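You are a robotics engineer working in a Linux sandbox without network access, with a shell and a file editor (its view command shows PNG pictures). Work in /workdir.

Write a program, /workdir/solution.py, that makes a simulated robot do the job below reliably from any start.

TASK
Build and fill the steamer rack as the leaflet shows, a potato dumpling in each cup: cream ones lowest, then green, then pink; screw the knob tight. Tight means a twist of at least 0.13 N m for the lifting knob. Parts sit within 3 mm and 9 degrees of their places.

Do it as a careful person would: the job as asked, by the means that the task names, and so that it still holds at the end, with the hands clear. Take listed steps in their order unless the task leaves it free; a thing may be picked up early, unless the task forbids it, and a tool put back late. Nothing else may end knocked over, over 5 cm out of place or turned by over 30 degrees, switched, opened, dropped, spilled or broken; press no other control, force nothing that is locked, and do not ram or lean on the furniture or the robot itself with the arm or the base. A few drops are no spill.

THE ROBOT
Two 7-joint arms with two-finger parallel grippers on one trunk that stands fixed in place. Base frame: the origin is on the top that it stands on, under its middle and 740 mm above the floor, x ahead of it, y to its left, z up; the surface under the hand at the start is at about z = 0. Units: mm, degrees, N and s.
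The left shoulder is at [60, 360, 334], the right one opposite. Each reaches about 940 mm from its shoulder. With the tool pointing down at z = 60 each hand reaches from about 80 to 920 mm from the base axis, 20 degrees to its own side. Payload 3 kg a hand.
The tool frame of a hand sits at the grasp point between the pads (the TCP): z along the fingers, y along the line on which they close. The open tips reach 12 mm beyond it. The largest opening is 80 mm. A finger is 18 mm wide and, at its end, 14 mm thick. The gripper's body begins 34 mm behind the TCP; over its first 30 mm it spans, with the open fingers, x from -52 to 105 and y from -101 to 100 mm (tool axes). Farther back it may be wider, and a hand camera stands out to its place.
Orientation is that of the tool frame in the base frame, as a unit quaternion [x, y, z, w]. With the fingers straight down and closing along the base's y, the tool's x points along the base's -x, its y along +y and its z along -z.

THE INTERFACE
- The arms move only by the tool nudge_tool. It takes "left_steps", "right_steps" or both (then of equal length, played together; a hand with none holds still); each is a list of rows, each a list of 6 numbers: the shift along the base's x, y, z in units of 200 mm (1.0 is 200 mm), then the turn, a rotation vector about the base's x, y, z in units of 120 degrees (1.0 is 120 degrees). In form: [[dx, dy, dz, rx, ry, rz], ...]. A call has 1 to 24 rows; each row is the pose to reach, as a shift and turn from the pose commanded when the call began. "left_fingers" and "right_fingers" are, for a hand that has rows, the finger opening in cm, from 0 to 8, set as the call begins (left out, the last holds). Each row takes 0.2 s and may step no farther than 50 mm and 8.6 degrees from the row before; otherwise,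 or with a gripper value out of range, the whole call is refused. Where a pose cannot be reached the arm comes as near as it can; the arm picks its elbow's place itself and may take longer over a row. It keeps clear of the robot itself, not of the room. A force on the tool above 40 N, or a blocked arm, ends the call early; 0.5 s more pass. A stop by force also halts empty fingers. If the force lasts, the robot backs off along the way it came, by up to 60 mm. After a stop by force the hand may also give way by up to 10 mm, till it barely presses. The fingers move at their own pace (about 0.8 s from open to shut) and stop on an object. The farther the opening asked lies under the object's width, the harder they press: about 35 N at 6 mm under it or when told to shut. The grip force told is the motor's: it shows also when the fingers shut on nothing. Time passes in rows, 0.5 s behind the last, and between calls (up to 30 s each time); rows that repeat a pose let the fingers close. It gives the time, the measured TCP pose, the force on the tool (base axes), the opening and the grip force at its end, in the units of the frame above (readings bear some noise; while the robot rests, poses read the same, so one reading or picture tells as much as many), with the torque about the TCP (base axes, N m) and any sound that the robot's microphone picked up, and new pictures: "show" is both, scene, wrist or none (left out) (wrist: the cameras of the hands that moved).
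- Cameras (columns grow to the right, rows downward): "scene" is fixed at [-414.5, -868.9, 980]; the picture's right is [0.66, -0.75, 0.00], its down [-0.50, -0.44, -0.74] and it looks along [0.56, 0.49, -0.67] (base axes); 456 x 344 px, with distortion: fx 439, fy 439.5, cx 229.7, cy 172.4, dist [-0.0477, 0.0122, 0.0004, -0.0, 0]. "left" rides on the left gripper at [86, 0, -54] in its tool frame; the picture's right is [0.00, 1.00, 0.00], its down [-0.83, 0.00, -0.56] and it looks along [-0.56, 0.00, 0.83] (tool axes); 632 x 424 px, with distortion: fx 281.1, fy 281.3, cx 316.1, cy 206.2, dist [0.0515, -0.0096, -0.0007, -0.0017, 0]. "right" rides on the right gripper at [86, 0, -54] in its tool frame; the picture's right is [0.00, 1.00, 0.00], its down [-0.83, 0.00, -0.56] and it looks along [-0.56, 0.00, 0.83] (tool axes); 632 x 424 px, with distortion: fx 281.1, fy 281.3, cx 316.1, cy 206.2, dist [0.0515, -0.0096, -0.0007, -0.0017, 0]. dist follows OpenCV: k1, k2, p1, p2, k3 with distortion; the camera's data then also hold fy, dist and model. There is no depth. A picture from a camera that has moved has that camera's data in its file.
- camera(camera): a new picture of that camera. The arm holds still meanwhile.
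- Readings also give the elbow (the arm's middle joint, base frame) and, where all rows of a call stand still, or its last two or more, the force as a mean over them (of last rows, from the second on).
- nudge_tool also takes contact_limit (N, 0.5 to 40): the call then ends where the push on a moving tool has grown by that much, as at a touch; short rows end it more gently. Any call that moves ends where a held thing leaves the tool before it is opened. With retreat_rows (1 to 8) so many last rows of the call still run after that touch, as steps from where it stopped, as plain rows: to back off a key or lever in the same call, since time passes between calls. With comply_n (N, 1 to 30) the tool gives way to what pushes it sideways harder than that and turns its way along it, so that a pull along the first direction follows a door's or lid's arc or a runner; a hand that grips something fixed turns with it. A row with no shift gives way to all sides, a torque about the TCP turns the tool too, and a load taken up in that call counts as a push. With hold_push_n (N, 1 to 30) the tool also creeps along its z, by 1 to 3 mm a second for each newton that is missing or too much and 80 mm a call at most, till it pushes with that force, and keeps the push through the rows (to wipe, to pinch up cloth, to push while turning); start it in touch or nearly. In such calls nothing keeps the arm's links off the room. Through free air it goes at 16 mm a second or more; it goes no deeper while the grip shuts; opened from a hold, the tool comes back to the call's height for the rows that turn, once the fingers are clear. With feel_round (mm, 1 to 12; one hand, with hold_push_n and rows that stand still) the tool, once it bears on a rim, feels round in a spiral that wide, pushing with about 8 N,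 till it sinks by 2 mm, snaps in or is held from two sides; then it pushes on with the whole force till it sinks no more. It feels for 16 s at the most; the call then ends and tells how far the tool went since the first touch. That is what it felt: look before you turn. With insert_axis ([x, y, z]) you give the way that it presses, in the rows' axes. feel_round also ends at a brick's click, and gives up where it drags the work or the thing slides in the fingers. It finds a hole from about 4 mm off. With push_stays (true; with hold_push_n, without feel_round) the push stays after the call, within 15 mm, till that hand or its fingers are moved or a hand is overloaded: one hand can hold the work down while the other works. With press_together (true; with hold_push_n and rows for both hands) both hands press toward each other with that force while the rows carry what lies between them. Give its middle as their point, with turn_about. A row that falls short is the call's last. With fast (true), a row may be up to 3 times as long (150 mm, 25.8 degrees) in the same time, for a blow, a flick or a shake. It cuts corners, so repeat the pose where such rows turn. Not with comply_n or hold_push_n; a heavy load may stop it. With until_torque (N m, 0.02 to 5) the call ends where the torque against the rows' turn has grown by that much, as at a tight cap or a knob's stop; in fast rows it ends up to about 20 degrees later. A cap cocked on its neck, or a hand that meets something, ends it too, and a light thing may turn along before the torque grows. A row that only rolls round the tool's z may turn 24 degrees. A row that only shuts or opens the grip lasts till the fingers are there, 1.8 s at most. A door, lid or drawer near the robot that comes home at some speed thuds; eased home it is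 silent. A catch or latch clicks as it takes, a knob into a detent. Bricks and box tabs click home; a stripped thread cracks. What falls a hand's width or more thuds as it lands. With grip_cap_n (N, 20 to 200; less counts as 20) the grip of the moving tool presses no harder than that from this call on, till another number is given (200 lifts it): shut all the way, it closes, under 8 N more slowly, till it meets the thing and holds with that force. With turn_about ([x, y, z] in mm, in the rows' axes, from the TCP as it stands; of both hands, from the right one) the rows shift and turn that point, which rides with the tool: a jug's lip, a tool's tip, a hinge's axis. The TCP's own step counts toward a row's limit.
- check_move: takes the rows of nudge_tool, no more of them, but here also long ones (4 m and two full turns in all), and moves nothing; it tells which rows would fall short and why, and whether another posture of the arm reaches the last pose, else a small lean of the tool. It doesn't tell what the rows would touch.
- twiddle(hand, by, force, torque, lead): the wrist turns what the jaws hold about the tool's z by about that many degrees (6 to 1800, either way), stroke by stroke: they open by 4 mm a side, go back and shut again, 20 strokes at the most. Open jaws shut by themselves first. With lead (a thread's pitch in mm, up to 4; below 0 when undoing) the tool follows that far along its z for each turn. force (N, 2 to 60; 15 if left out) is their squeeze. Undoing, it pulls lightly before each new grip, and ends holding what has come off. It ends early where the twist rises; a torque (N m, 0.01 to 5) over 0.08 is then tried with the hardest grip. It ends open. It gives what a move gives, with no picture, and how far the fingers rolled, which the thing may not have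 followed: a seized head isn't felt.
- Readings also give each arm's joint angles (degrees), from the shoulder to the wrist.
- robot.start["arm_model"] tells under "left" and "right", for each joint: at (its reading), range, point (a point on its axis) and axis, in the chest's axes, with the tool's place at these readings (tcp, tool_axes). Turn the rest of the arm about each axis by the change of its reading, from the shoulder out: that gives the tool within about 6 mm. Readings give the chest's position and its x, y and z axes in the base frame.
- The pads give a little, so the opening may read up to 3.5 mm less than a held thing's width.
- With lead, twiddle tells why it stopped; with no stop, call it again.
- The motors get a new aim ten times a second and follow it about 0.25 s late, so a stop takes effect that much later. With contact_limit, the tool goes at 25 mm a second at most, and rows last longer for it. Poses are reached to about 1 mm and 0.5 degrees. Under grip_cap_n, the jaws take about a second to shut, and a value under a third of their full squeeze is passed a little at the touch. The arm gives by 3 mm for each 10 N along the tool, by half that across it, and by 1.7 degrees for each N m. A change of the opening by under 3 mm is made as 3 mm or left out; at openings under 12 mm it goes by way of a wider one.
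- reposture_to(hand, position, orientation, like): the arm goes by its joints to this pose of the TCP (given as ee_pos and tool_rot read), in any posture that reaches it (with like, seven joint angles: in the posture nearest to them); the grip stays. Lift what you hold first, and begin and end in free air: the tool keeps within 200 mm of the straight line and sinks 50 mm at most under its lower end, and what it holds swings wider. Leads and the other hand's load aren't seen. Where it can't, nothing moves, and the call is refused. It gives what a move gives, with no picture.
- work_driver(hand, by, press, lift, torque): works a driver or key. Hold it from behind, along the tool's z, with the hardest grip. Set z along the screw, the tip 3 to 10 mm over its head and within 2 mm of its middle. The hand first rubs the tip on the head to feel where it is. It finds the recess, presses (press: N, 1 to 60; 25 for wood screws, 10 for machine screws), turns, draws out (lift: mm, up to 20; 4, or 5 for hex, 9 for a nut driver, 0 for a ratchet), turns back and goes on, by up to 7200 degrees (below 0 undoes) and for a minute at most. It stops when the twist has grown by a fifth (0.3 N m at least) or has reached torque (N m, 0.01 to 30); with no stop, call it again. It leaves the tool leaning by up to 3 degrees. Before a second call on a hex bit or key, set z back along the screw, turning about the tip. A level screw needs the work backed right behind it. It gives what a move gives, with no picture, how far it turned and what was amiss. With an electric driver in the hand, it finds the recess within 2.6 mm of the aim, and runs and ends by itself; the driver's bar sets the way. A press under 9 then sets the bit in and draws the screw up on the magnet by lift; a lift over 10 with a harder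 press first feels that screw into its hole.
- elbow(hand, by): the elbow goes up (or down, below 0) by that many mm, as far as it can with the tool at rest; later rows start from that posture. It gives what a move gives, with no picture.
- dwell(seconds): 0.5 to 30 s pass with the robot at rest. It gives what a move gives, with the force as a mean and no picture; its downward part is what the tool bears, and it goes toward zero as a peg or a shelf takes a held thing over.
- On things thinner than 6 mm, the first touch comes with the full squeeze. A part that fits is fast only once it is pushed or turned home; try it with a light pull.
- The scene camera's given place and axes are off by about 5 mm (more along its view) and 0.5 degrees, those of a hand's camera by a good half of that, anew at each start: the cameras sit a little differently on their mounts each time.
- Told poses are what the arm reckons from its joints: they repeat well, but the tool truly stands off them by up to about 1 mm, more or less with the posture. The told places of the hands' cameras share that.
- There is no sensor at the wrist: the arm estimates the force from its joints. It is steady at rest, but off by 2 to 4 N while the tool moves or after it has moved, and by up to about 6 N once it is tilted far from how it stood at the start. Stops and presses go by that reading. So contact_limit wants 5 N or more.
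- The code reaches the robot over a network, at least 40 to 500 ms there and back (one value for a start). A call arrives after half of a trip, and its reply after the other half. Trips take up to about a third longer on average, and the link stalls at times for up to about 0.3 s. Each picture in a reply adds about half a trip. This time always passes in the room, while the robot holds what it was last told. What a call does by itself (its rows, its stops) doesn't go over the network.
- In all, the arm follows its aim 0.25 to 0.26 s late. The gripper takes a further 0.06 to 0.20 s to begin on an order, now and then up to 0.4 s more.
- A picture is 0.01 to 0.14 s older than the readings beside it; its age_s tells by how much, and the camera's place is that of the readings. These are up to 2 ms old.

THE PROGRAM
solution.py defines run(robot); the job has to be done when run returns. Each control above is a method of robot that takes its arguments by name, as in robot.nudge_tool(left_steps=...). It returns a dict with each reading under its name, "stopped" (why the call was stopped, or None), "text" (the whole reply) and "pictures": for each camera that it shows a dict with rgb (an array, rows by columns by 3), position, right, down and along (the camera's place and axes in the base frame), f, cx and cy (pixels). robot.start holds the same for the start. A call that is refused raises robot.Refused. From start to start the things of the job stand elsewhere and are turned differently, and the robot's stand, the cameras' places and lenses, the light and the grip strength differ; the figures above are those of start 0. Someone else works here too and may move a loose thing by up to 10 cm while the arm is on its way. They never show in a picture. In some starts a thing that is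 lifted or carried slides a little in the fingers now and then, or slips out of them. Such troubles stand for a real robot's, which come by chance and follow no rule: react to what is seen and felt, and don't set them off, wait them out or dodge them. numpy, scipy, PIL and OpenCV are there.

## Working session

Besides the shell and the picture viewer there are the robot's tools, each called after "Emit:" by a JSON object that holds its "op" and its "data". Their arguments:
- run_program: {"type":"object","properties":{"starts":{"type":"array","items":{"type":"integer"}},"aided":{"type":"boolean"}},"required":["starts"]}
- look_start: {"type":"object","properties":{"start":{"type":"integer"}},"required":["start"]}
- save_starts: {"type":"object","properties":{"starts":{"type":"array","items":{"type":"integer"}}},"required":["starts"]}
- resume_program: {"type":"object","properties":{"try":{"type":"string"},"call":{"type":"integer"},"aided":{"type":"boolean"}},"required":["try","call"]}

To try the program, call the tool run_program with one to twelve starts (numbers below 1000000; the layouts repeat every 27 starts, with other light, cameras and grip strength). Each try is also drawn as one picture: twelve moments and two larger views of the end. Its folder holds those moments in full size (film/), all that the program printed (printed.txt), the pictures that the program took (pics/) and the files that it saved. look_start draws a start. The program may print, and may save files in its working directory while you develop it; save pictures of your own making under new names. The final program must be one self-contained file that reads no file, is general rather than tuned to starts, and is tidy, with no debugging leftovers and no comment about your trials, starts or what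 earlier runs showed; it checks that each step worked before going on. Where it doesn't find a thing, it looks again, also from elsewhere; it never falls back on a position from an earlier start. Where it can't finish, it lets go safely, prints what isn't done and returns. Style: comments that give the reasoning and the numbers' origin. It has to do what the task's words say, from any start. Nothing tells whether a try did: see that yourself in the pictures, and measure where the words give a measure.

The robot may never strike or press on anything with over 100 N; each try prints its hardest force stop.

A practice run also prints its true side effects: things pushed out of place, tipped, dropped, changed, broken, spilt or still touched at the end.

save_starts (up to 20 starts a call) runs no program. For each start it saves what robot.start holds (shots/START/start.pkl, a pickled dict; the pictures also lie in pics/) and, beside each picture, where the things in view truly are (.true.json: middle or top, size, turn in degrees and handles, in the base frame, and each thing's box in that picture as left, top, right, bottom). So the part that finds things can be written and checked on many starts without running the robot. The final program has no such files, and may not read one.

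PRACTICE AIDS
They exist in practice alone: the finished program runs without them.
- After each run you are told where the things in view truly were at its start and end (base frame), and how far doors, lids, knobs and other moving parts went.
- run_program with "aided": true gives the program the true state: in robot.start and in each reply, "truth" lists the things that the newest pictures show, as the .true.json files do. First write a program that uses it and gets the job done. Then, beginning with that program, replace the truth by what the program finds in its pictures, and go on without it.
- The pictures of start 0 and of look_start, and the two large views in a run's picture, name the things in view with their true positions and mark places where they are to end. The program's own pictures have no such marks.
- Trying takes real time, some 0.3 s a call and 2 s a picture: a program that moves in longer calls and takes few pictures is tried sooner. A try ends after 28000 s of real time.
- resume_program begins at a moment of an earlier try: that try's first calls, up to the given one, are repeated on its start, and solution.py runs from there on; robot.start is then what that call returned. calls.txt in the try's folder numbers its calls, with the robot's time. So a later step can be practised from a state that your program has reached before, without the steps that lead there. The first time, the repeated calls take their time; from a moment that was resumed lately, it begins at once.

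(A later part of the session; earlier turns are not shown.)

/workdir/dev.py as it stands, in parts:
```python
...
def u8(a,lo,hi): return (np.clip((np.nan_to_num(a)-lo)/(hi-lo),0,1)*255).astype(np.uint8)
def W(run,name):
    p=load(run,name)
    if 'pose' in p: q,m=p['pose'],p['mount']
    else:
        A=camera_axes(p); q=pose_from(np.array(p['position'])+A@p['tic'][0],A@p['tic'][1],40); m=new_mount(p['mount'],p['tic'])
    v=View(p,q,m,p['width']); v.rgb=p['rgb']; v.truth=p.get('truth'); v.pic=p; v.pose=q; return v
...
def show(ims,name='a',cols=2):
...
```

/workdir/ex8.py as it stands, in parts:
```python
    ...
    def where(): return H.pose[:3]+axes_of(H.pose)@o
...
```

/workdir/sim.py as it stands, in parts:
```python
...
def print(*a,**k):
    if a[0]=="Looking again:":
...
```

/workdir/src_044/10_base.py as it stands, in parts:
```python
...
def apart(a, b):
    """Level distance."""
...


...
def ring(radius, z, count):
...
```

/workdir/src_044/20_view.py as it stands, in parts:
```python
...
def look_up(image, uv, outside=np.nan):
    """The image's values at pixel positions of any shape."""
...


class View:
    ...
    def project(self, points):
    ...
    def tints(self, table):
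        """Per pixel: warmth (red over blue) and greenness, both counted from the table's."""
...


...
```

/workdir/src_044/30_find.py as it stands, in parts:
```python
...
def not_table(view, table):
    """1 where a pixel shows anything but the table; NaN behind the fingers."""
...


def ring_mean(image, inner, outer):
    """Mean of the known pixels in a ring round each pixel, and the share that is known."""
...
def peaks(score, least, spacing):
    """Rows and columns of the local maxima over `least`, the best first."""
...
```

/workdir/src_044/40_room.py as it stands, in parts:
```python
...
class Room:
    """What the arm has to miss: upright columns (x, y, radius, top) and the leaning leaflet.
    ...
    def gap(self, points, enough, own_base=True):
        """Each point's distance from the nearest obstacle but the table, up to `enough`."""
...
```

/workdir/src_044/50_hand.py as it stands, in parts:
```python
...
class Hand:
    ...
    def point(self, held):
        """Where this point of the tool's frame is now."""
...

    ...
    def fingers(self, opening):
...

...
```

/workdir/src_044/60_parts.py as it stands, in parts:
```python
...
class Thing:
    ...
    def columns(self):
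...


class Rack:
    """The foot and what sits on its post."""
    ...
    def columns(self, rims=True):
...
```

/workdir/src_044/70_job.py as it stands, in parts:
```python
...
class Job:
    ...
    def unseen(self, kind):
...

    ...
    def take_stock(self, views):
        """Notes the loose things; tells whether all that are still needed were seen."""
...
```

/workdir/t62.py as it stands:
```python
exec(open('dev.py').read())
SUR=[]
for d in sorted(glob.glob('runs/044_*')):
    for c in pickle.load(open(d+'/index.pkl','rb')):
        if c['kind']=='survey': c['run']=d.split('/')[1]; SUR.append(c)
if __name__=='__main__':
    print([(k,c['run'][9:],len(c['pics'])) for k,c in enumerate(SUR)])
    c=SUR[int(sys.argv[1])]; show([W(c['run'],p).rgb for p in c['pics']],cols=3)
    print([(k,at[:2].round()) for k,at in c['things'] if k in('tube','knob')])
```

View /workdir/v/a.png

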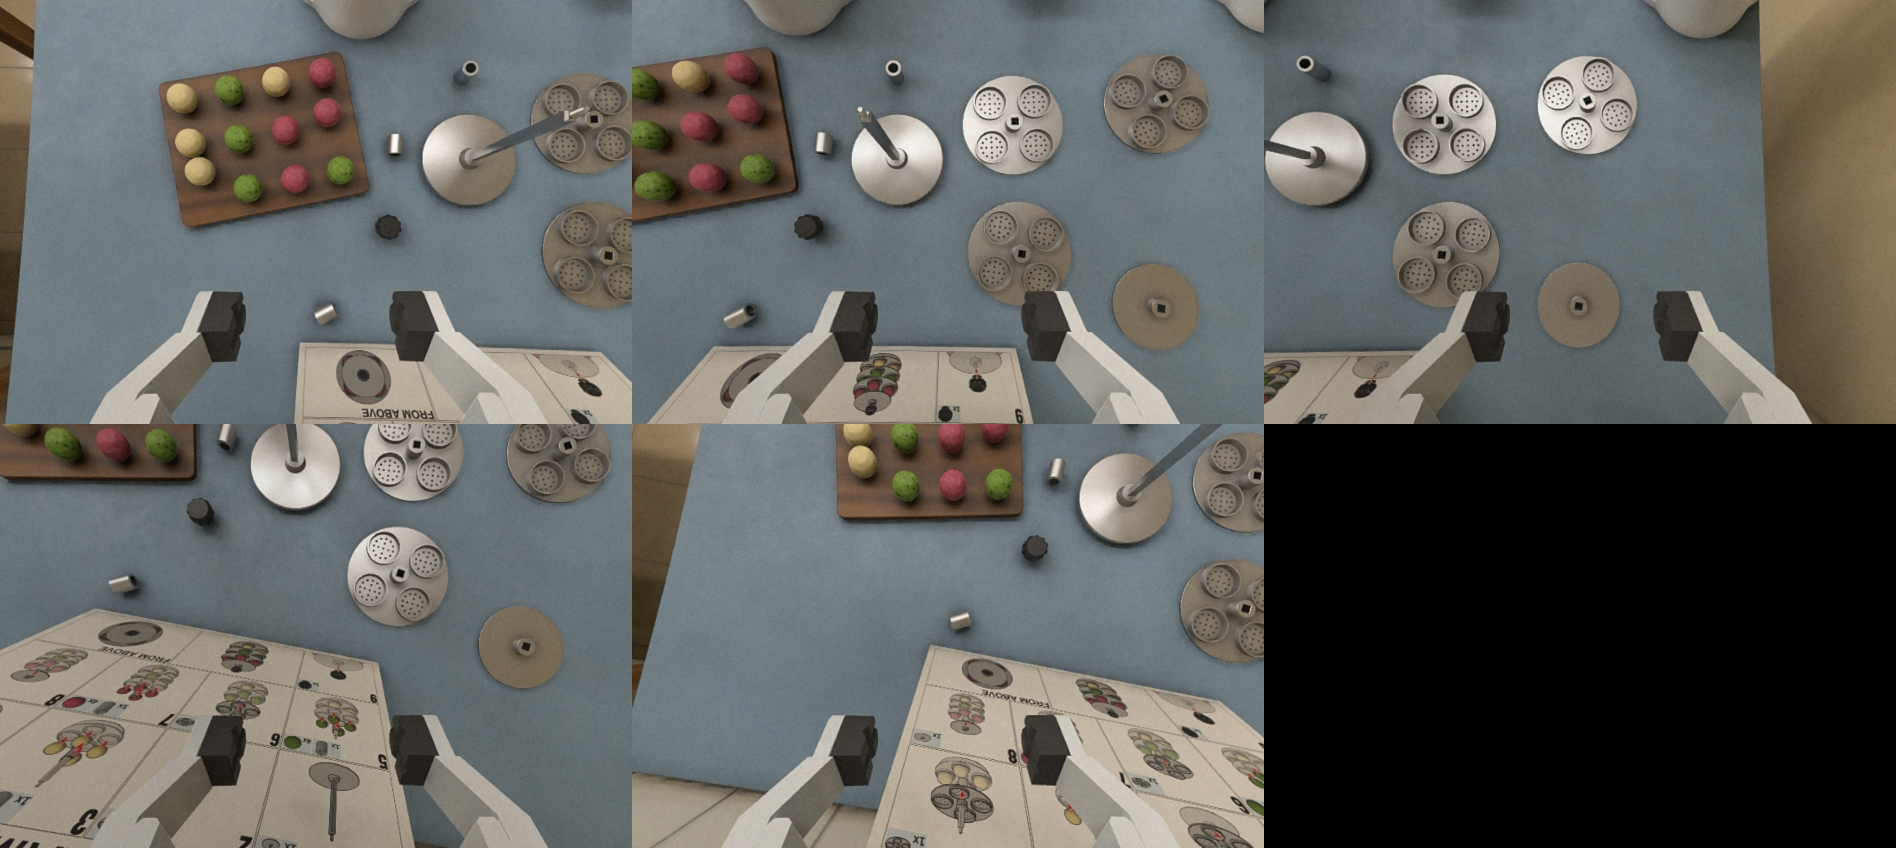

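```bash
cd /workdir; cat > m2.py <<'EOF'
def steel(view, table):
    """1 where a pixel shows steel or the black knob; NaN behind the fingers."""
    return not_table(view, table) * (view.tints(table)[..., 0] < 0.55)


def find_lumps(views, table, known):
    """Places of small, grey or black things that are not in the room `known`, the clearest first."""
    step, votes = 2.0, []
    for view in views:
        flat, points = view.flat(steel(view, table), np.array([450.0, -150.0, 18.0]), 700, step)
        # What lies behind a known thing is as little seen as what lies behind a finger.
        hidden = np.zeros(view.grey.shape, np.float32)
        for x, y, radius, top in known.columns:
            outline = view.project([x, y, 0] + np.vstack([ring(radius + 2, z, 24) for z in (0, min(top, 250))]))
            cv2.fillConvexPoly(hidden, cv2.convexHull(outline.astype(np.int32)), 1)
        seen = (look_up(hidden, view.project(points)) == 0) & (np.linalg.norm(points - view.eye, axis=2) < 1.6 * view.eye[2])
        votes.append(np.where(seen, flat, np.nan))
    count = np.isfinite(votes).sum(0)
    free = known.gap(points.reshape(-1, 3), 5).reshape(count.shape) > 0
    solid = np.where(free & (count > 0), np.nansum(votes, 0) / np.maximum(count, 1), np.nan).astype(np.float32)
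    core, shown = ring_mean(solid, 0, 10 / step)
    around, _ = ring_mean(solid, 24 / step, 32 / step)
    score = np.where(shown > 0.6, core - around, 0)
    return [(points[k], score[k]) for k in peaks(score, 0.35, 22 / step) if on_table(points[k])], solid
def on_table(point):
    return 60 < point[0] < 830 and -780 < point[1] < 480
EOF
cat > t63.py <<'EOF'
exec(open('t62.py').read().split("if __name__")[0]); exec(open('m2.py').read())
import time
ims=[]
for n,c in list(enumerate(SUR))[int(sys.argv[1])::int(sys.argv[2])]:
    vs=[W(c['run'],p) for p in c['pics']]
    job=Job.__new__(Job); job.things=[]; job.board=list(c['board']); job.rack=Rack(); job.leaflet=c['leaflet']; job.table=c['table']; job.shunned=[]; job.rack_in_doubt=False
    job.take_stock(vs); job.leaflet=c['leaflet']
    room=Room([q for t in job.things if t.kind!='knob' for q in t.columns()]+job.rack.columns(),job.leaflet)
    t0=time.time(); L,solid=find_lumps(vs,c['table'],room)
    T={}
    for v in vs:
        for t in v.truth:
            if 'knob' in t['name'] or 'tube' in t['name'] and t['tilt'] not in(0,180): T[tuple(t['centre'])]=t
    out=[]
    for p,s in L:
        t=min(T.values(),key=lambda t:apart(t['centre'],p),default=None)
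        out.append('%.2f:%s'%(s,'%s%d/%d'%(t['name'].split()[1][0],t['tilt'],apart(t['centre'],p)) if t and apart(t['centre'],p)<15 else '(%d,%d)'%tuple(p[:2])))
    miss=[(t['name'],t['centre'],t['tilt']) for t in T.values() if all(apart(t['centre'],p)>15 for p,_ in L)]
    print(n,c['run'][9:],'need',job.unseen('tube')+1,' '.join(out),'MISS %s'%miss if miss else '')
    im=np.dstack([u8(np.nan_to_num(solid,nan=0.3),0,1)]*3)
    for p,s in L: cv2.circle(im,(int((p[1]+850)/2),int((p[0]+250)/2)),14,(255,0,0),1)
    ims.append(im[130:560,20:680])
show(ims[:6],name='l%s'%sys.argv[1],cols=3)
EOF
python t63.py 0 2 > /tmp/a.txt & python t63.py 1 2; wait; cat /tmp/a.txt
```

```text
1 109 need 4 1.00:(422,-326) 1.00:(542,-414) 1.00:t90/3 0.99:t90/3 0.90:(294,-570) 0.88:(254,-642) 0.85:(246,-580) 0.79:(600,-50) 0.77:(340,-508) 0.77:(594,-434) 0.77:(306,-636) 0.75:(238,-508) 0.68:(596,-294) 0.66:(596,-246) 0.66:(596,-348) 0.65:(596,-318) 0.63:(598,-196) 0.63:(594,-392) 0.63:(228,-446) 0.62:(598,-118) 0.61:(598,-146) 0.61:(600,-86) 0.60:(188,444) 0.58:(168,-416) 0.57:(288,-510) 0.56:(326,-454) 0.55:(274,-430) 0.54:(360,-624) 0.52:(318,-380) 0.52:(826,-694) 0.51:(234,-398) 0.50:(444,440) 0.49:(342,-548) 0.49:(694,-534) 0.46:(216,440) 0.45:(196,-550) 0.42:(216,-652) 0.42:(824,44) 0.40:(788,-512) 0.40:(142,420) 0.39:(182,-484) 0.38:(826,-764) 0.38:(826,-738) 0.38:(478,474) 0.37:(700,0) 0.36:(740,-464) 0.36:(798,30) 
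3 109 need 4 1.00:(422,-326) 0.93:(542,-412) 0.92:t90/5 0.90:(296,-570) 0.86:t90/4 0.86:(252,-642) 0.85:(244,-572) 0.77:(236,-506) 0.74:(340,-506) 0.71:(308,-636) 0.69:(604,-58) 0.65:(182,-484) 0.62:(328,-450) 0.62:(274,-430) 0.58:(320,-378) 0.58:(170,-414) 0.57:(288,-508) 0.57:(184,444) 0.55:(358,-614) 0.52:(694,-530) 0.51:(828,-692) 0.51:(338,-530) 0.50:(196,-552) 0.50:(602,-182) 0.49:(602,-122) 0.49:(398,478) 0.47:(602,-154) 0.45:(216,-652) 0.42:(824,40) 0.41:(230,438) 0.40:(222,-434) 0.40:(786,-510) 0.38:(826,-740) 0.38:(142,420) 0.36:(754,-464) 0.36:(494,476) 0.36:(208,-614) 0.35:(784,-466) 0.35:(690,-18) 
5 122 need 1 0.99:(440,-172) 0.92:(250,-576) 0.91:(310,-572) 0.90:(272,-640) 0.88:(234,-514) 0.79:(610,-414) 0.76:(294,-362) 0.76:(626,-30) 0.74:(326,-624) 0.73:(336,-490) 0.73:(316,-430) 0.71:(286,-508) 0.67:(208,-432) 0.66:(616,-280) 0.66:(208,446) 0.65:(622,-122) 0.65:(624,-76) 0.63:(614,-332) 0.63:(612,-354) 0.63:(620,-162) 0.63:(152,-422) 0.63:(618,-234) 0.61:(176,-488) 0.54:(698,-518) 0.51:(654,0) 0.51:(826,-706) 0.48:(366,-556) 0.47:(200,-556) 0.46:(144,418) 0.46:(786,-514) 0.45:(690,18) 0.44:(134,-300) 0.43:(240,-654) 0.42:(378,-604) 0.40:(330,-358) 0.39:(826,-762) 0.38:(186,472) 0.38:(222,-620) 0.38:(258,-430) 0.36:(412,-588) 
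7 122 need 1 1.00:(438,-172) 0.95:(308,-574) 0.91:(252,-576) 0.90:(270,-642) 0.88:(234,-516) 0.80:(326,-622) 0.79:(610,-412) 0.76:(626,-30) 0.74:(338,-500) 0.72:(316,-430) 0.71:(292,-358) 0.70:(288,-508) 0.66:(616,-278) 0.65:(614,-302) 0.65:(142,-404) 0.65:(624,-80) 0.65:(622,-120) 0.64:(214,448) 0.64:(620,-164) 0.64:(204,-440) 0.64:(612,-356) 0.63:(614,-334) 0.63:(616,-238) 0.62:(618,-216) 0.56:(176,-490) 0.53:(700,-520) 0.53:(692,12) 0.53:(654,0) 0.51:(364,-556) 0.50:(826,-710) 0.47:(200,-554) 0.46:(782,-514) 0.46:(144,416) 0.43:(378,-602) 0.40:(262,-444) 0.40:(328,-358) 0.40:(236,-654) 0.38:(824,-776) 0.38:(824,-750) 0.36:(264,440) 0.35:(408,-590) 0.35:(462,436) 
9 122 need 1 1.00:(438,-174) 0.94:(250,-574) 0.91:(272,-642) 0.86:(306,-408) 0.79:(610,-410) 0.79:(238,-530) 0.76:(626,-30) 0.69:(212,444) 0.68:(142,-404) 0.67:(616,-280) 0.65:(622,-126) 0.65:(322,-452) 0.64:(614,-332) 0.64:(618,-230) 0.63:(620,-166) 0.62:(612,-356) 0.62:(618,-256) 0.57:(206,-438) 0.54:(704,-526) 0.52:(826,-720) 0.49:(368,-572) 0.48:(692,14) 0.48:(200,-556) 0.45:(656,0) 0.44:(784,-518) 0.43:(328,-624) 0.42:(240,-654) 0.42:(142,420) 0.41:(226,-484) 0.39:(572,432) 0.39:(288,-350) 0.38:(826,-754) 0.35:(378,-604) 
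11 128 need 2 0.87:(240,-608) 0.87:k180/6 0.86:(692,172) 0.84:(300,-556) 0.81:(250,-532) 0.78:(354,-574) 0.74:(618,100) 0.68:(258,-478) 0.67:(272,-384) 0.67:(828,-330) 0.65:(620,-230) 0.63:(310,-424) 0.63:(618,-94) 0.62:(620,32) 0.62:(620,-144) 0.62:(618,-34) 0.62:(620,-174) 0.62:(352,-514) 0.61:(620,8) 0.60:(620,58) 0.58:(206,-510) 0.58:(382,-616) 0.58:(214,-370) 0.56:(308,-492) 0.52:(180,444) 0.51:(620,-290) 0.49:(828,-692) 0.46:(210,-440) 0.45:(538,440) 0.45:(204,-606) 0.43:(368,-366) 0.43:(360,-438) 0.41:t90/12 0.41:(282,-614) 0.40:(140,422) 0.38:(826,-756) 0.38:(458,442) 0.38:(828,-718) 0.37:(654,-308) 0.37:(826,-466) 0.37:(416,-358) 0.36:(264,-436) 
13 128 need 3 1.00:k58/2 1.00:t90/2 0.87:(692,172) 0.84:(238,-608) 0.80:(620,-292) 0.79:(252,-530) 0.76:(356,-572) 0.76:(300,-558) 0.74:(618,100) 0.68:(620,-258) 0.67:(828,-330) 0.66:(620,-230) 0.65:(352,-516) 0.65:(620,-206) 0.63:(620,-92) 0.63:(620,-144) 0.62:(618,-36) 0.62:(620,8) 0.62:(620,32) 0.61:(256,-478) 0.61:(210,442) 0.60:(620,58) 0.58:(206,-510) 0.58:(214,-370) 0.57:(264,-388) 0.52:(382,-616) 0.51:(180,444) 0.50:(828,-690) 0.48:(136,-304) 0.48:(364,-432) 0.48:(210,-438) 0.46:t90/14 0.45:(204,-606) 0.44:(284,-378) 0.42:(204,-572) 0.42:(454,442) 0.38:(306,-492) 0.38:(828,-766) 0.38:(828,-724) 0.38:(654,-308) 0.38:(140,422) 0.38:(304,-614) 0.37:(828,-466) 0.36:(536,444) 0.36:(576,434) 0.36:(496,474) 0.36:(424,444) 0.35:(660,128) 
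15 54 need 4 1.00:(656,-644) 0.99:t90/2 0.96:(438,-296) 0.92:(302,-534) 0.92:t90/3 0.81:(252,-508) 0.80:(218,-340) 0.80:(242,-582) 0.80:(214,-412) 0.75:(774,-92) 0.73:(826,44) 0.68:(260,-446) 0.67:(310,-466) 0.66:(590,-496) 0.63:(362,-412) 0.61:(594,-452) 0.60:(358,-476) 0.60:(702,-542) 0.60:(208,-484) 0.59:(596,-422) 0.58:(262,-368) 0.58:(314,-400) 0.58:(188,450) 0.57:(610,-222) 0.56:(384,-590) 0.55:(288,-350) 0.55:(826,-704) 0.54:(356,-548) 0.53:(612,-194) 0.53:(352,-500) 0.53:(614,-166) 0.51:(204,-556) 0.50:(602,-336) 0.48:(618,-108) 0.48:(258,-558) 0.47:(302,-590) 0.46:(206,-580) 0.46:(616,-136) 0.45:(604,-308) 0.42:(144,418) 0.39:(606,-280) 0.39:(824,-760) 0.38:(226,438) 0.38:(824,-736) 0.38:(664,-534) 0.37:(368,-354) 0.37:(828,-76) 0.36:(348,-370) 
17 54 need 4 1.00:(656,-644) 0.96:(438,-294) 0.95:t90/4 0.94:t90/2 0.85:(300,-526) 0.83:(240,-582) 0.82:(214,-410) 0.81:(218,-340) 0.75:(774,-92) 0.74:(826,34) 0.73:(208,-484) 0.69:(360,-410) 0.68:(590,-494) 0.67:(248,-512) 0.67:(826,8) 0.65:(308,-466) 0.62:(264,-454) 0.61:(594,-452) 0.61:(826,-18) 0.61:(596,-422) 0.60:(700,-540) 0.60:(358,-472) 0.60:(264,-364) 0.59:(312,-398) 0.58:(610,-222) 0.56:(190,444) 0.56:(612,-194) 0.56:(356,-548) 0.56:(826,-700) 0.56:(614,-164) 0.53:(286,-352) 0.51:(602,-336) 0.51:(298,-590) 0.51:(380,-590) 0.50:(618,-108) 0.49:(216,442) 0.48:(266,-408) 0.47:(616,-136) 0.46:(258,-556) 0.46:(206,-578) 0.46:(604,-308) 0.46:(204,-554) 0.45:(262,-490) 0.43:(664,-532) 0.41:(136,-302) 0.41:(606,-280) 0.41:(142,420) 0.41:(352,-364) 0.40:(826,-78) 0.38:(824,-768) 0.38:(826,-738) 0.37:(628,-536) 0.37:(210,-434) 
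19 54 need 4 1.00:(658,-648) 0.99:t90/3 0.95:t90/4 0.95:(438,-296) 0.84:(240,-582) 0.83:(252,-508) 0.82:(218,-340) 0.80:(254,-466) 0.73:(826,52) 0.71:(264,-364) 0.67:(210,-480) 0.63:(774,-92) 0.63:(178,450) 0.62:(694,-540) 0.57:(826,-702) 0.56:(826,-20) 0.55:(296,-586) 0.54:(802,-94) 0.50:(302,-522) 0.48:(206,-580) 0.48:(206,-550) 0.44:(350,-588) 0.41:(258,-558) 0.39:(658,-530) 0.39:(826,-760) 0.38:(140,422) 0.38:(206,-502) 0.38:(754,-2) 0.38:(828,-76) 0.37:(356,-540) 0.36:(360,-468) 0.36:(226,436) 0.36:(356,-506) 0.35:(364,-434) 
21 58 need 3 1.00:(810,72) 0.99:t90/1 0.97:(346,-646) 0.90:(274,-620) 0.87:(318,-552) 0.81:(616,-350) 0.78:(608,50) 0.77:(262,-562) 0.74:(306,-490) 0.72:(182,-392) 0.70:(338,-390) 0.70:(606,26) 0.69:(614,-284) 0.68:(354,-478) 0.67:(254,-494) 0.67:(616,-324) 0.67:(610,-34) 0.66:(238,-410) 0.65:(610,0) 0.64:(610,-100) 0.63:(614,-256) 0.62:(612,-156) 0.62:(610,-66) 0.61:t90/8 0.60:(612,-210) 0.59:(290,-424) 0.58:(186,452) 0.58:(330,-342) 0.56:(214,-532) 0.55:(824,-718) 0.55:(350,-456) 0.54:(214,444) 0.54:(254,-458) 0.50:(198,-462) 0.45:(144,418) 0.43:(394,-522) 0.43:(242,-630) 0.42:(370,-540) 0.42:(332,-610) 0.39:(230,-594) 0.39:(220,-558) 0.39:(580,432) 0.39:(824,-772) 
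23 58 need 3 1.00:(810,72) 0.99:t90/2 0.98:(346,-646) 0.90:(274,-620) 0.88:(318,-552) 0.81:(616,-350) 0.78:(306,-490) 0.78:(608,52) 0.77:(262,-566) 0.75:(184,-392) 0.73:(336,-396) 0.72:(252,-486) 0.70:(354,-478) 0.70:(606,26) 0.68:(614,-302) 0.67:(242,-406) 0.66:(608,-32) 0.65:(608,-4) 0.65:(290,-424) 0.64:(612,-242) 0.64:(610,-94) 0.63:(196,448) 0.63:(610,-66) 0.62:(612,-154) 0.60:(610,-204) 0.60:t90/8 0.58:(330,-342) 0.57:(824,-720) 0.57:(214,-530) 0.55:(370,-540) 0.53:(250,-450) 0.51:(218,444) 0.47:(198,-462) 0.47:(240,-628) 0.46:(144,418) 0.45:(332,-610) 0.42:(578,432) 0.40:(292,188) 0.40:(220,-558) 0.39:(824,-764) 0.39:(382,-596) 0.37:(202,-488) 0.36:(230,-592) 
25 59 need 1 0.98:(470,-492) 0.91:(298,-560) 0.89:(242,-606) 0.81:(580,-454) 0.80:(582,-72) 0.79:(246,-536) 0.72:(352,-574) 0.71:(258,-478) 0.69:(580,-284) 0.68:(230,446) 0.67:(580,-324) 0.66:(580,-218) 0.65:(580,-398) 0.65:(266,-380) 0.65:(694,14) 0.64:(580,-368) 0.64:(580,-194) 0.64:(580,-422) 0.63:(582,-166) 0.63:(356,-494) 0.63:(582,-126) 0.63:(350,-520) 0.62:(208,-442) 0.61:(308,-424) 0.60:(382,-616) 0.57:(824,40) 0.57:(360,-420) 0.55:(306,-486) 0.54:(370,-356) 0.52:(210,-374) 0.52:(204,-608) 0.52:(828,-696) 0.51:(206,-508) 0.51:(358,-472) 0.48:(440,444) 0.46:(286,-616) 0.46:(268,-448) 0.45:(690,-540) 0.44:(414,-358) 0.44:(354,-446) 0.43:(490,472) 0.40:(566,434) 0.40:(202,-574) 0.39:(142,420) 0.38:(828,-732) 0.38:(828,-766) 0.37:(184,442) 0.37:(310,-352) 0.36:(688,-36) 0.36:(266,-410) 0.36:(202,-532) 0.36:(814,8) 
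27 59 need 1 0.98:(470,-492) 0.86:(298,-548) 0.83:(242,-608) 0.81:(354,-574) 0.81:(578,-456) 0.80:(582,-72) 0.77:(246,-538) 0.71:(256,-480) 0.69:(580,-294) 0.69:(580,-268) 0.69:(228,444) 0.68:(826,42) 0.68:(210,-438) 0.67:(580,-228) 0.67:(580,-318) 0.67:(580,-342) 0.64:(580,-174) 0.64:(580,-392) 0.64:(580,-366) 0.64:(578,-420) 0.63:(582,-102) 0.62:(580,-128) 0.61:(356,-498) 0.60:(350,-520) 0.59:(276,-388) 0.59:(206,-510) 0.57:(210,-374) 0.55:(382,-616) 0.55:(692,12) 0.54:(368,-356) 0.53:(442,444) 0.52:(206,-610) 0.51:(828,-684) 0.50:(362,-432) 0.45:(352,-452) 0.45:(306,-486) 0.44:(284,-616) 0.43:(580,434) 0.43:(752,22) 0.41:(414,-358) 0.41:(142,420) 0.40:(692,-542) 0.39:(202,-574) 0.39:(310,-416) 0.38:(828,-732) 0.38:(828,-768) 0.38:(202,478) 0.37:(208,-466) 0.37:(488,474) 0.37:(294,436) 0.35:(202,-532) 0.35:(276,-450) 
29 59 need 1 0.99:(464,-498) 0.87:(242,-606) 0.84:(250,-534) 0.82:(580,-454) 0.81:(584,-70) 0.77:(300,-560) 0.74:(254,-494) 0.70:(582,-288) 0.69:(582,-264) 0.68:(228,444) 0.67:(582,-230) 0.67:(580,-398) 0.66:(582,-206) 0.65:(692,16) 0.65:(582,-164) 0.64:(582,-124) 0.64:(824,46) 0.62:(206,-508) 0.54:(354,-578) 0.54:(258,-454) 0.54:(360,-432) 0.53:(828,-694) 0.49:(202,-606) 0.46:(360,-486) 0.45:(450,444) 0.45:(350,-616) 0.43:(520,442) 0.43:(692,-542) 0.43:(564,434) 0.42:(284,-616) 0.42:(202,-574) 0.41:(412,-358) 0.40:(142,420) 0.39:(828,-762) 0.38:(828,-730) 0.38:(204,478) 0.38:(184,442) 0.35:(370,-354) 
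31 60 need 3 0.98:(552,-160) 0.91:(272,-572) 0.90:(290,-638) 0.89:(618,38) 0.87:(330,-570) 0.87:t90/5 0.83:(618,-376) 0.81:(358,-492) 0.81:(308,-506) 0.73:(586,6) 0.72:(258,-524) 0.72:(610,-278) 0.71:(614,-316) 0.70:(616,-346) 0.70:(674,34) 0.68:(344,-624) 0.68:(608,-250) 0.68:(606,-228) 0.65:(602,-200) 0.64:(240,-426) 0.63:(588,-24) 0.63:(596,-134) 0.62:(590,-56) 0.62:(592,-84) 0.61:(594,-106) 0.60:(180,444) 0.59:(310,-350) 0.59:(178,-418) 0.56:(738,-494) 0.56:(254,-474) 0.55:(826,-684) 0.54:(290,-442) 0.53:(200,-484) 0.53:t90/6 0.52:(338,-438) 0.50:(390,-554) 0.46:(332,-398) 0.45:(222,-552) 0.43:(258,-650) 0.43:(144,418) 0.40:(556,432) 0.40:(242,-616) 0.38:(826,-722) 0.38:(824,-760) 0.37:(408,-602) 0.36:(186,-448) 0.36:(460,436) 
33 60 need 3 0.98:(554,-162) 0.90:(272,-572) 0.90:(620,38) 0.88:(288,-640) 0.88:(330,-572) 0.87:t90/5 0.83:(618,-376) 0.79:(310,-506) 0.77:(360,-492) 0.74:(676,34) 0.74:(584,4) 0.72:(614,-316) 0.71:(616,-344) 0.71:(610,-280) 0.71:(344,-624) 0.70:(608,-258) 0.69:(260,-524) 0.68:(606,-228) 0.66:(186,442) 0.65:(602,-194) 0.63:(596,-138) 0.63:(290,-442) 0.62:(586,-24) 0.62:(594,-114) 0.62:(592,-86) 0.61:(590,-56) 0.58:(178,-418) 0.57:(310,-352) 0.56:(738,-494) 0.55:(826,-686) 0.52:(340,-438) 0.51:(264,-482) 0.51:t90/6 0.50:(222,-552) 0.49:(388,-556) 0.49:(200,-486) 0.49:(232,-432) 0.46:(332,-402) 0.41:(562,434) 0.41:(258,-650) 0.40:(142,422) 0.39:(826,-762) 0.39:(826,-722) 0.39:(186,-448) 0.38:(236,-382) 0.38:(400,-604) 0.38:(242,-614) 0.37:(238,440) 0.37:(228,-580) 
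35 64 need 3 1.00:(458,-630) 0.99:(568,-236) 0.92:(326,-564) 0.90:(286,-630) 0.90:t90/5 0.83:(268,-564) 0.81:(624,-390) 0.79:(620,12) 0.75:(332,-396) 0.75:(252,-510) 0.74:(342,-616) 0.71:(308,-498) 0.70:(360,-494) 0.70:(228,-426) 0.69:(214,442) 0.68:(624,-364) 0.67:(620,-276) 0.65:(618,-244) 0.63:(672,22) 0.63:(324,-352) 0.63:(616,-194) 0.62:(614,-142) 0.59:(614,-104) 0.59:(254,-480) 0.59:(826,-688) 0.59:(612,-64) 0.56:(734,-498) 0.53:(288,-434) 0.51:(386,-550) 0.51:(198,-478) 0.50:(176,-408) 0.49:(220,-542) 0.43:(254,-642) 0.42:(396,-598) 0.42:(144,418) 0.40:(450,438) 0.40:(578,430) 0.39:(826,-764) 0.38:(826,-732) 0.38:(230,-370) 0.36:(428,-586) 0.35:(420,434) 0.35:(238,-608) 
37 64 need 3 1.00:(458,-630) 1.00:(568,-236) 0.91:(326,-564) 0.90:t90/5 0.89:(286,-630) 0.84:(268,-566) 0.80:(624,-390) 0.79:(620,12) 0.78:(254,-502) 0.77:(342,-616) 0.71:(334,-398) 0.69:(308,-498) 0.68:(622,-284) 0.67:(202,446) 0.67:(230,-422) 0.66:(620,-254) 0.66:(672,22) 0.65:(324,-354) 0.65:(618,-222) 0.65:(198,-476) 0.63:(618,-198) 0.62:(616,-144) 0.62:(360,-492) 0.60:(614,-122) 0.60:(612,-40) 0.59:(614,-80) 0.58:(826,-690) 0.57:(288,-434) 0.56:(176,-410) 0.56:(736,-500) 0.49:(220,-542) 0.48:(384,-550) 0.43:(254,-642) 0.42:(576,432) 0.41:(396,-598) 0.41:(144,418) 0.40:(238,-608) 0.39:(458,434) 0.39:(826,-766) 0.38:(266,-466) 0.38:(826,-732) 0.37:(262,-368) 0.35:(482,434) 0.35:(428,-586) 0.35:(244,-402) 
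39 64 need 3 1.00:(456,-630) 0.98:t90/5 0.98:(568,-236) 0.90:(286,-630) 0.87:(264,-564) 0.84:(252,-496) 0.81:(618,-6) 0.75:(242,-456) 0.74:(236,-416) 0.72:(198,446) 0.72:(666,22) 0.69:(340,-442) 0.68:(620,-56) 0.65:(332,-386) 0.58:(826,-700) 0.57:(786,-510) 0.55:(178,-408) 0.53:(198,-478) 0.52:(354,-482) 0.52:(220,-542) 0.48:(342,-616) 0.43:(564,430) 0.42:(254,-642) 0.42:(144,418) 0.40:(384,-566) 0.39:(240,-606) 0.38:(826,-738) 0.38:(826,-762) 0.38:(392,-600) 0.37:(228,76) 0.36:(622,-174) 0.36:(362,-328) 
0 109 need 3 1.00:(542,-414) 1.00:(422,-326) 0.99:t90/4 0.92:(296,-570) 0.87:(252,-644) 0.83:(244,-576) 0.79:(228,-438) 0.79:(602,-48) 0.77:(340,-508) 0.77:(594,-434) 0.76:(236,-506) 0.75:(330,-446) 0.72:(308,-636) 0.68:(320,-378) 0.67:(596,-296) 0.66:(594,-348) 0.66:(598,-248) 0.65:(596,-322) 0.64:(194,442) 0.63:(594,-386) 0.63:(598,-196) 0.61:(598,-134) 0.61:(600,-98) 0.59:(340,-544) 0.58:(230,-402) 0.53:(170,-414) 0.53:(358,-614) 0.52:(290,-516) 0.50:(828,-686) 0.50:(272,-434) 0.49:(196,-550) 0.47:(692,-544) 0.47:(220,440) 0.43:(144,418) 0.42:(214,-652) 0.41:(182,-484) 0.41:(446,442) 0.41:(646,12) 0.39:(476,470) 0.39:(826,-768) 0.38:(500,478) 0.38:(826,-736) 0.36:(700,-2) 0.36:(362,-360) 0.36:(824,44) 
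2 109 need 4 1.00:(420,-326) 1.00:t90/1 1.00:(542,-414) 0.92:(296,-568) 0.86:(252,-642) 0.86:t90/2 0.84:(244,-580) 0.77:(340,-506) 0.74:(306,-636) 0.71:(330,-446) 0.71:(238,-506) 0.71:(604,-60) 0.69:(288,-516) 0.67:(198,444) 0.65:(170,-412) 0.64:(234,-440) 0.60:(318,-380) 0.59:(182,-482) 0.57:(274,-430) 0.57:(358,-612) 0.55:(690,-542) 0.54:(340,-546) 0.53:(602,-180) 0.52:(826,-692) 0.52:(602,-136) 0.51:(402,476) 0.49:(250,-556) 0.48:(602,-98) 0.47:(196,-548) 0.44:(232,-400) 0.44:(826,42) 0.41:(144,418) 0.41:(786,-512) 0.40:(214,-652) 0.39:(826,-730) 0.38:(826,-756) 0.37:(558,478) 0.37:(230,-466) 0.36:(764,-464) 0.35:(382,-544) 
4 109 need 4 1.00:(420,-326) 0.99:t90/1 0.92:(542,-412) 0.90:(250,-644) 0.90:t90/1 0.85:(240,-586) 0.82:(226,-430) 0.62:(190,452) 0.62:(234,-528) 0.53:(826,-694) 0.53:(716,-514) 0.52:(358,-614) 0.51:(604,-52) 0.51:(168,-416) 0.50:(196,-550) 0.46:(306,-636) 0.43:(234,-478) 0.42:(218,-654) 0.41:(226,440) 0.41:(142,420) 0.40:(778,-508) 0.39:(320,-366) 0.39:(826,-736) 0.39:(826,-762) 0.38:(296,-568) 0.37:(822,54) 0.37:(362,-360) 0.36:(692,2) 0.35:(300,-606) 
6 122 need 1 0.99:(438,-174) 0.91:(308,-574) 0.90:(270,-642) 0.90:(250,-576) 0.85:(234,-514) 0.80:(610,-410) 0.77:(626,-28) 0.76:(294,-362) 0.75:(336,-490) 0.74:(316,-430) 0.71:(288,-508) 0.70:(328,-624) 0.70:(206,-434) 0.69:(150,-422) 0.68:(212,446) 0.68:(306,-410) 0.67:(624,-52) 0.67:(616,-284) 0.65:(622,-104) 0.64:(612,-354) 0.64:(620,-164) 0.64:(614,-332) 0.63:(618,-230) 0.63:(616,-256) 0.61:(612,-384) 0.55:(646,6) 0.55:(364,-558) 0.54:(698,-518) 0.52:(826,-706) 0.51:(176,-490) 0.47:(200,-558) 0.47:(786,-512) 0.46:(692,16) 0.45:(328,-360) 0.45:(256,-430) 0.43:(238,-654) 0.42:(378,-602) 0.40:(136,-304) 0.40:(142,420) 0.39:(410,-590) 0.39:(826,-752) 0.37:(236,-378) 
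8 122 need 1 1.00:(438,-174) 0.92:(250,-574) 0.91:(308,-570) 0.90:(272,-640) 0.86:(234,-512) 0.79:(610,-412) 0.77:(294,-362) 0.76:(328,-622) 0.75:(626,-30) 0.74:(286,-510) 0.71:(314,-432) 0.69:(152,-422) 0.68:(336,-490) 0.66:(616,-294) 0.66:(624,-52) 0.65:(212,444) 0.65:(622,-110) 0.64:(614,-334) 0.63:(618,-228) 0.63:(620,-164) 0.63:(616,-260) 0.62:(612,-374) 0.60:(206,-436) 0.55:(174,-492) 0.54:(698,-518) 0.51:(654,0) 0.50:(826,-710) 0.49:(364,-558) 0.47:(200,-554) 0.47:(240,-654) 0.47:(690,16) 0.46:(786,-514) 0.44:(376,-604) 0.43:(262,-446) 0.42:(328,-360) 0.41:(142,420) 0.39:(408,-590) 0.39:(826,-762) 0.37:(218,-460) 0.37:(236,-378) 
10 128 need 2 0.94:k180/8 0.89:(694,174) 0.85:(238,-608) 0.85:(300,-558) 0.82:(250,-532) 0.80:(620,-292) 0.73:(618,102) 0.70:(258,-470) 0.67:(620,-258) 0.66:(356,-572) 0.66:(618,-236) 0.65:(828,-330) 0.65:(356,-504) 0.64:(274,-384) 0.63:(618,-206) 0.63:(618,-94) 0.62:(618,-144) 0.62:(618,22) 0.61:(618,-36) 0.60:(618,-10) 0.60:(618,58) 0.56:(206,-510) 0.54:t90/13 0.53:(306,-492) 0.53:(382,-616) 0.51:(362,-436) 0.50:(676,122) 0.50:(828,-690) 0.49:(204,-606) 0.48:(310,-424) 0.46:(212,-372) 0.46:(182,448) 0.45:(218,442) 0.44:(368,-364) 0.43:(558,434) 0.42:(288,-616) 0.41:(140,422) 0.41:(262,-432) 0.41:(208,-442) 0.40:(416,-358) 0.39:(828,-758) 0.38:(828,-734) 0.38:(826,-464) 0.37:(202,-572) 0.36:(654,-308) 0.36:(410,444) 0.36:(348,-614) 0.35:(486,476) 
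12 128 need 3 1.00:t90/0 0.96:k90/4 0.91:(694,172) 0.84:(238,-608) 0.81:(300,-558) 0.79:(620,-292) 0.74:(618,104) 0.73:(132,-300) 0.69:(354,-572) 0.68:(206,-510) 0.68:(238,-542) 0.68:(214,-368) 0.68:(620,-262) 0.68:(352,-516) 0.66:(828,-328) 0.66:(620,-236) 0.64:(620,-210) 0.64:(618,-92) 0.63:(618,-148) 0.62:(618,-34) 0.62:(620,-176) 0.62:(620,22) 0.61:(254,-492) 0.60:(618,-8) 0.59:(620,54) 0.59:(262,-388) 0.57:(306,-492) 0.55:(380,-616) 0.54:(260,-454) 0.54:(258,-518) 0.52:t90/13 0.49:(826,-700) 0.49:(212,442) 0.48:(172,444) 0.47:(362,-432) 0.44:(286,-616) 0.44:(210,-440) 0.42:(204,-572) 0.41:(202,-606) 0.39:(140,422) 0.39:(826,-736) 0.38:(826,-762) 0.38:(826,-466) 0.38:(364,-370) 0.37:(558,434) 0.37:(654,-308) 0.37:(660,128) 0.36:(284,-376) 
14 128 need 3 1.00:(606,-650) 1.00:t90/0 0.92:(694,174) 0.89:(240,-608) 0.80:(620,-290) 0.78:(242,-554) 0.76:(250,-532) 0.73:(618,102) 0.73:(266,-382) 0.71:(250,-490) 0.68:(620,-264) 0.67:(828,-330) 0.66:(620,-226) 0.66:(208,-502) 0.63:(618,-94) 0.63:(618,-166) 0.62:(620,-198) 0.62:(618,22) 0.62:(618,-30) 0.60:(620,-120) 0.60:(214,-368) 0.59:(618,56) 0.57:(292,-612) 0.51:(676,124) 0.50:(828,-694) 0.48:(202,444) 0.47:t90/11 0.47:(176,444) 0.45:(354,-578) 0.42:(202,-606) 0.41:(446,442) 0.40:(556,436) 0.38:(828,-726) 0.38:(828,-758) 0.37:(826,-460) 0.37:(202,-572) 0.37:(416,-358) 0.37:(138,424) 0.36:(654,-308) 0.36:(360,-488) 
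16 54 need 4 1.00:(656,-642) 1.00:t90/2 0.96:(438,-296) 0.93:t90/5 0.90:(302,-534) 0.82:(214,-410) 0.81:(218,-342) 0.81:(252,-508) 0.80:(242,-582) 0.77:(774,-92) 0.76:(262,-444) 0.73:(826,40) 0.69:(276,-360) 0.69:(358,-470) 0.66:(590,-494) 0.66:(200,444) 0.66:(700,-542) 0.64:(826,2) 0.61:(594,-450) 0.61:(360,-544) 0.59:(310,-464) 0.58:(596,-422) 0.57:(360,-410) 0.56:(826,-688) 0.56:(612,-194) 0.55:(610,-222) 0.54:(258,-558) 0.54:(614,-166) 0.53:(730,20) 0.53:(382,-590) 0.52:(616,-136) 0.51:(208,-486) 0.50:(602,-336) 0.50:(300,-590) 0.49:(352,-364) 0.49:(204,-554) 0.47:(618,-108) 0.45:(316,-400) 0.42:(208,-580) 0.42:(666,-532) 0.41:(210,-432) 0.41:(624,-540) 0.40:(606,-280) 0.39:(604,-308) 0.39:(826,-766) 0.39:(554,432) 0.38:(826,-724) 0.38:(140,422) 0.38:(826,-78) 0.36:(276,436) 
18 54 need 4 1.00:(658,-648) 0.99:t90/3 0.97:(440,-296) 0.95:t90/2 0.93:(300,-532) 0.81:(242,-582) 0.76:(774,-92) 0.75:(218,-340) 0.74:(360,-406) 0.73:(826,32) 0.73:(308,-466) 0.72:(250,-508) 0.69:(210,-480) 0.66:(590,-494) 0.64:(212,-412) 0.64:(700,-542) 0.62:(354,-492) 0.62:(594,-452) 0.61:(284,-354) 0.61:(596,-422) 0.59:(134,-300) 0.59:(360,-544) 0.57:(610,-222) 0.57:(826,-700) 0.57:(600,-366) 0.56:(598,-394) 0.56:(258,-456) 0.55:(190,442) 0.54:(204,-552) 0.54:(218,442) 0.53:(614,-164) 0.53:(612,-194) 0.53:(314,-398) 0.52:(602,-336) 0.51:(358,-462) 0.50:(300,-590) 0.49:(384,-590) 0.48:(206,-578) 0.48:(266,-410) 0.46:(618,-108) 0.46:(616,-136) 0.45:(604,-308) 0.43:(258,-558) 0.43:(606,-278) 0.40:(142,420) 0.40:(664,-532) 0.38:(824,-754) 0.38:(828,-78) 0.37:(270,-388) 
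20 58 need 3 1.00:(810,72) 0.99:t90/1 0.98:(346,-646) 0.93:(316,-550) 0.90:(274,-620) 0.82:(306,-490) 0.81:(616,-348) 0.80:(262,-568) 0.78:(610,54) 0.75:(336,-398) 0.70:(606,30) 0.70:(182,-394) 0.69:(186,448) 0.69:(290,-424) 0.69:(614,-294) 0.68:(240,-394) 0.68:(614,-322) 0.67:(354,-478) 0.66:(610,-34) 0.65:(256,-504) 0.64:(610,0) 0.64:(612,-236) 0.64:(610,-96) 0.63:(614,-260) 0.63:(610,-72) 0.62:(612,-154) 0.60:t90/8 0.60:(610,-190) 0.60:(370,-540) 0.59:(330,-342) 0.56:(824,-718) 0.56:(214,-530) 0.53:(350,-454) 0.52:(254,-466) 0.47:(198,-462) 0.45:(240,-628) 0.45:(216,442) 0.45:(142,420) 0.44:(332,-610) 0.38:(824,-766) 0.38:(382,-596) 0.37:(270,-356) 0.36:(580,432) 0.35:(290,196) 
22 58 need 3 1.00:(812,72) 0.99:t90/1 0.98:(346,-646) 0.90:(276,-620) 0.90:(318,-552) 0.81:(616,-350) 0.81:(260,-552) 0.80:(306,-490) 0.77:(610,54) 0.73:(182,-392) 0.70:(252,-496) 0.69:(606,28) 0.69:(354,-478) 0.68:(614,-326) 0.68:(614,-298) 0.66:(238,-412) 0.65:(608,-20) 0.65:(336,-398) 0.64:(612,-238) 0.64:(610,-98) 0.63:(608,-52) 0.63:(610,-74) 0.63:(610,-156) 0.62:(188,452) 0.61:(254,-458) 0.60:t90/8 0.60:(290,-424) 0.60:(610,-200) 0.58:(330,-342) 0.56:(824,-718) 0.52:(370,-540) 0.51:(198,-462) 0.51:(210,444) 0.44:(580,432) 0.44:(214,-532) 0.43:(142,420) 0.43:(250,-388) 0.42:(242,-630) 0.40:(382,-596) 0.38:(218,-556) 0.38:(824,-766) 0.38:(230,-594) 0.35:(330,-612) 
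24 58 need 3 1.00:(806,76) 0.98:t90/2 0.97:(340,-648) 0.90:(274,-620) 0.87:(254,-504) 0.85:(260,-558) 0.83:(130,-298) 0.81:(614,-344) 0.79:(610,54) 0.70:(204,446) 0.68:(614,-292) 0.67:(614,-318) 0.66:(236,-406) 0.65:(608,-34) 0.64:(610,-96) 0.64:(612,-244) 0.63:(180,-396) 0.63:(610,-140) 0.63:t90/8 0.62:(610,-70) 0.60:(612,-180) 0.59:(612,-210) 0.58:(658,64) 0.57:(824,-730) 0.52:(214,-530) 0.50:(606,18) 0.48:(246,-458) 0.45:(362,142) 0.45:(144,418) 0.43:(242,-630) 0.41:(560,432) 0.39:(218,-556) 0.38:(824,-768) 0.38:(376,-562) 0.37:(464,436) 
26 59 need 1 0.97:(472,-492) 0.91:(298,-560) 0.85:(242,-608) 0.80:(580,-456) 0.80:(354,-576) 0.79:(582,-72) 0.79:(246,-538) 0.72:(256,-478) 0.69:(580,-294) 0.68:(580,-270) 0.67:(580,-318) 0.67:(580,-342) 0.66:(580,-226) 0.66:(228,444) 0.65:(580,-392) 0.64:(266,-382) 0.64:(580,-200) 0.64:(824,44) 0.64:(580,-168) 0.64:(580,-368) 0.63:(580,-424) 0.63:(350,-522) 0.63:(382,-616) 0.62:(582,-108) 0.62:(580,-136) 0.60:(210,-374) 0.57:(204,-514) 0.55:(692,12) 0.54:(356,-488) 0.54:(208,-442) 0.52:(370,-356) 0.52:(754,24) 0.52:(204,-610) 0.50:(828,-686) 0.50:(360,-430) 0.49:(448,444) 0.48:(310,-418) 0.45:(414,-358) 0.44:(582,434) 0.43:(312,-354) 0.43:(692,-546) 0.42:(206,476) 0.41:(288,-618) 0.40:(306,-488) 0.40:(486,472) 0.39:(204,-574) 0.38:(140,422) 0.38:(828,-730) 0.38:(826,-768) 0.38:(188,442) 0.35:(298,440) 
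28 59 need 1 0.97:(470,-492) 0.90:(300,-560) 0.86:(242,-608) 0.81:(578,-456) 0.80:(582,-72) 0.80:(354,-574) 0.77:(244,-556) 0.72:(258,-470) 0.70:(580,-280) 0.68:(580,-306) 0.68:(230,444) 0.67:(580,-338) 0.67:(266,-380) 0.67:(356,-496) 0.67:(580,-248) 0.65:(580,-218) 0.65:(580,-362) 0.64:(580,-394) 0.64:(578,-430) 0.63:(582,-166) 0.63:(582,-116) 0.62:(582,-142) 0.61:(350,-522) 0.61:(210,-374) 0.59:(206,-510) 0.59:(824,40) 0.59:(210,-440) 0.56:(380,-618) 0.53:(694,14) 0.53:(310,-418) 0.52:(826,-682) 0.51:(450,444) 0.51:(258,-522) 0.50:(758,24) 0.49:(360,-430) 0.49:(206,-610) 0.49:(368,-356) 0.49:(306,-486) 0.45:(414,-358) 0.44:(582,436) 0.43:(202,-576) 0.43:(496,474) 0.42:(692,-546) 0.41:(210,472) 0.40:(142,420) 0.40:(298,-618) 0.39:(826,-736) 0.39:(826,-762) 0.38:(188,442) 0.36:(658,-40) 0.36:(816,8) 
30 60 need 3 0.98:(552,-160) 0.90:(618,38) 0.88:(288,-640) 0.87:t90/3 0.84:(330,-572) 0.84:(310,-508) 0.82:(272,-572) 0.81:(618,-376) 0.80:(358,-490) 0.73:(586,8) 0.72:(612,-288) 0.72:(614,-316) 0.71:(672,34) 0.71:(256,-510) 0.71:(344,-624) 0.71:(610,-260) 0.70:(616,-344) 0.69:(606,-228) 0.66:(180,442) 0.66:(602,-194) 0.66:(178,-418) 0.64:(598,-142) 0.62:(588,-20) 0.62:(596,-116) 0.61:(592,-80) 0.61:(590,-48) 0.59:(240,-432) 0.59:(314,-348) 0.57:(290,-442) 0.57:(740,-496) 0.55:(826,-688) 0.54:(200,-486) 0.53:(222,-552) 0.52:t90/6 0.52:(340,-438) 0.49:(388,-556) 0.44:(256,-650) 0.41:(332,-392) 0.39:(826,-726) 0.39:(826,-760) 0.38:(232,-378) 0.38:(140,422) 0.38:(242,-616) 0.37:(556,432) 0.37:(400,-604) 0.35:(414,436) 
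32 60 need 3 0.98:(552,-160) 0.88:(272,-574) 0.88:(618,38) 0.88:(286,-640) 0.87:t90/5 0.87:(330,-572) 0.83:(618,-376) 0.81:(310,-506) 0.76:(256,-512) 0.75:(362,-496) 0.73:(612,-288) 0.72:(586,14) 0.71:(614,-320) 0.70:(674,34) 0.70:(616,-344) 0.70:(344,-624) 0.70:(178,-418) 0.70:(610,-260) 0.68:(606,-228) 0.65:(200,-484) 0.64:(604,-202) 0.64:(588,-26) 0.63:(598,-140) 0.61:(592,-84) 0.61:(596,-116) 0.60:(590,-50) 0.59:(310,-350) 0.58:(176,444) 0.58:(232,-432) 0.56:(742,-496) 0.54:(826,-690) 0.54:(342,-438) 0.52:(222,-552) 0.51:t90/6 0.49:(256,-480) 0.49:(288,-442) 0.47:(390,-554) 0.47:(332,-400) 0.45:(564,434) 0.44:(216,440) 0.41:(142,420) 0.41:(256,-650) 0.39:(826,-766) 0.38:(826,-728) 0.37:(396,-608) 0.36:(232,-378) 0.35:(228,-582) 0.35:(364,-342) 
34 60 need 3 0.98:(554,-162) 0.96:t90/5 0.90:(270,-570) 0.89:(288,-640) 0.88:(620,34) 0.81:(678,38) 0.81:(592,-2) 0.79:(240,-428) 0.72:(252,-478) 0.69:(178,-420) 0.68:(260,-526) 0.67:t90/5 0.65:(594,-30) 0.64:(178,446) 0.64:(344,-626) 0.58:(332,-572) 0.57:(826,-698) 0.51:(650,32) 0.48:(222,-550) 0.47:(596,-58) 0.44:(388,-574) 0.42:(320,-348) 0.41:(132,-300) 0.41:(254,-650) 0.40:(142,420) 0.39:(218,438) 0.39:(696,-402) 0.39:(826,-762) 0.39:(826,-738) 0.38:(144,478) 0.37:(362,-496) 
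36 64 need 3 1.00:(454,-630) 1.00:(566,-236) 0.90:t90/5 0.89:(328,-564) 0.89:(286,-630) 0.83:(266,-564) 0.81:(624,-390) 0.77:(620,12) 0.74:(342,-616) 0.74:(254,-516) 0.74:(332,-396) 0.72:(308,-498) 0.71:(240,-418) 0.70:(360,-494) 0.69:(196,444) 0.68:(624,-362) 0.67:(620,-274) 0.64:(618,-228) 0.64:(322,-348) 0.62:(616,-198) 0.61:(616,-146) 0.59:(614,-114) 0.58:(614,-82) 0.58:(176,-410) 0.58:(288,-434) 0.57:(826,-688) 0.57:(254,-468) 0.56:(736,-500) 0.50:(674,24) 0.50:(388,-548) 0.50:(198,-476) 0.46:(252,-640) 0.42:(218,-544) 0.41:(264,-368) 0.41:(394,-598) 0.40:(468,436) 0.39:(144,418) 0.39:(824,-748) 0.38:(572,430) 0.38:(232,438) 0.38:(824,-724) 0.36:(238,-606) 0.35:(428,-586) 
38 64 need 3 1.00:(456,-630) 0.99:(568,-236) 0.91:(326,-564) 0.90:t90/5 0.88:(286,-630) 0.86:(268,-564) 0.81:(624,-390) 0.77:(620,12) 0.76:(340,-616) 0.75:(240,-412) 0.74:(252,-516) 0.69:(308,-498) 0.68:(200,448) 0.68:(332,-400) 0.67:(324,-354) 0.66:(620,-280) 0.66:(340,-426) 0.66:(620,-256) 0.65:(360,-494) 0.64:(616,-200) 0.62:(614,-140) 0.61:(672,22) 0.60:(614,-112) 0.59:(612,-68) 0.59:(612,-44) 0.59:(824,-686) 0.59:(252,-464) 0.59:(288,-434) 0.56:(734,-500) 0.56:(176,-410) 0.51:(220,-542) 0.49:(198,-476) 0.48:(386,-548) 0.41:(580,432) 0.41:(250,-640) 0.40:(144,418) 0.39:(264,-366) 0.39:(824,-752) 0.39:(392,-600) 0.36:(420,-588) 0.35:(428,438) 
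```

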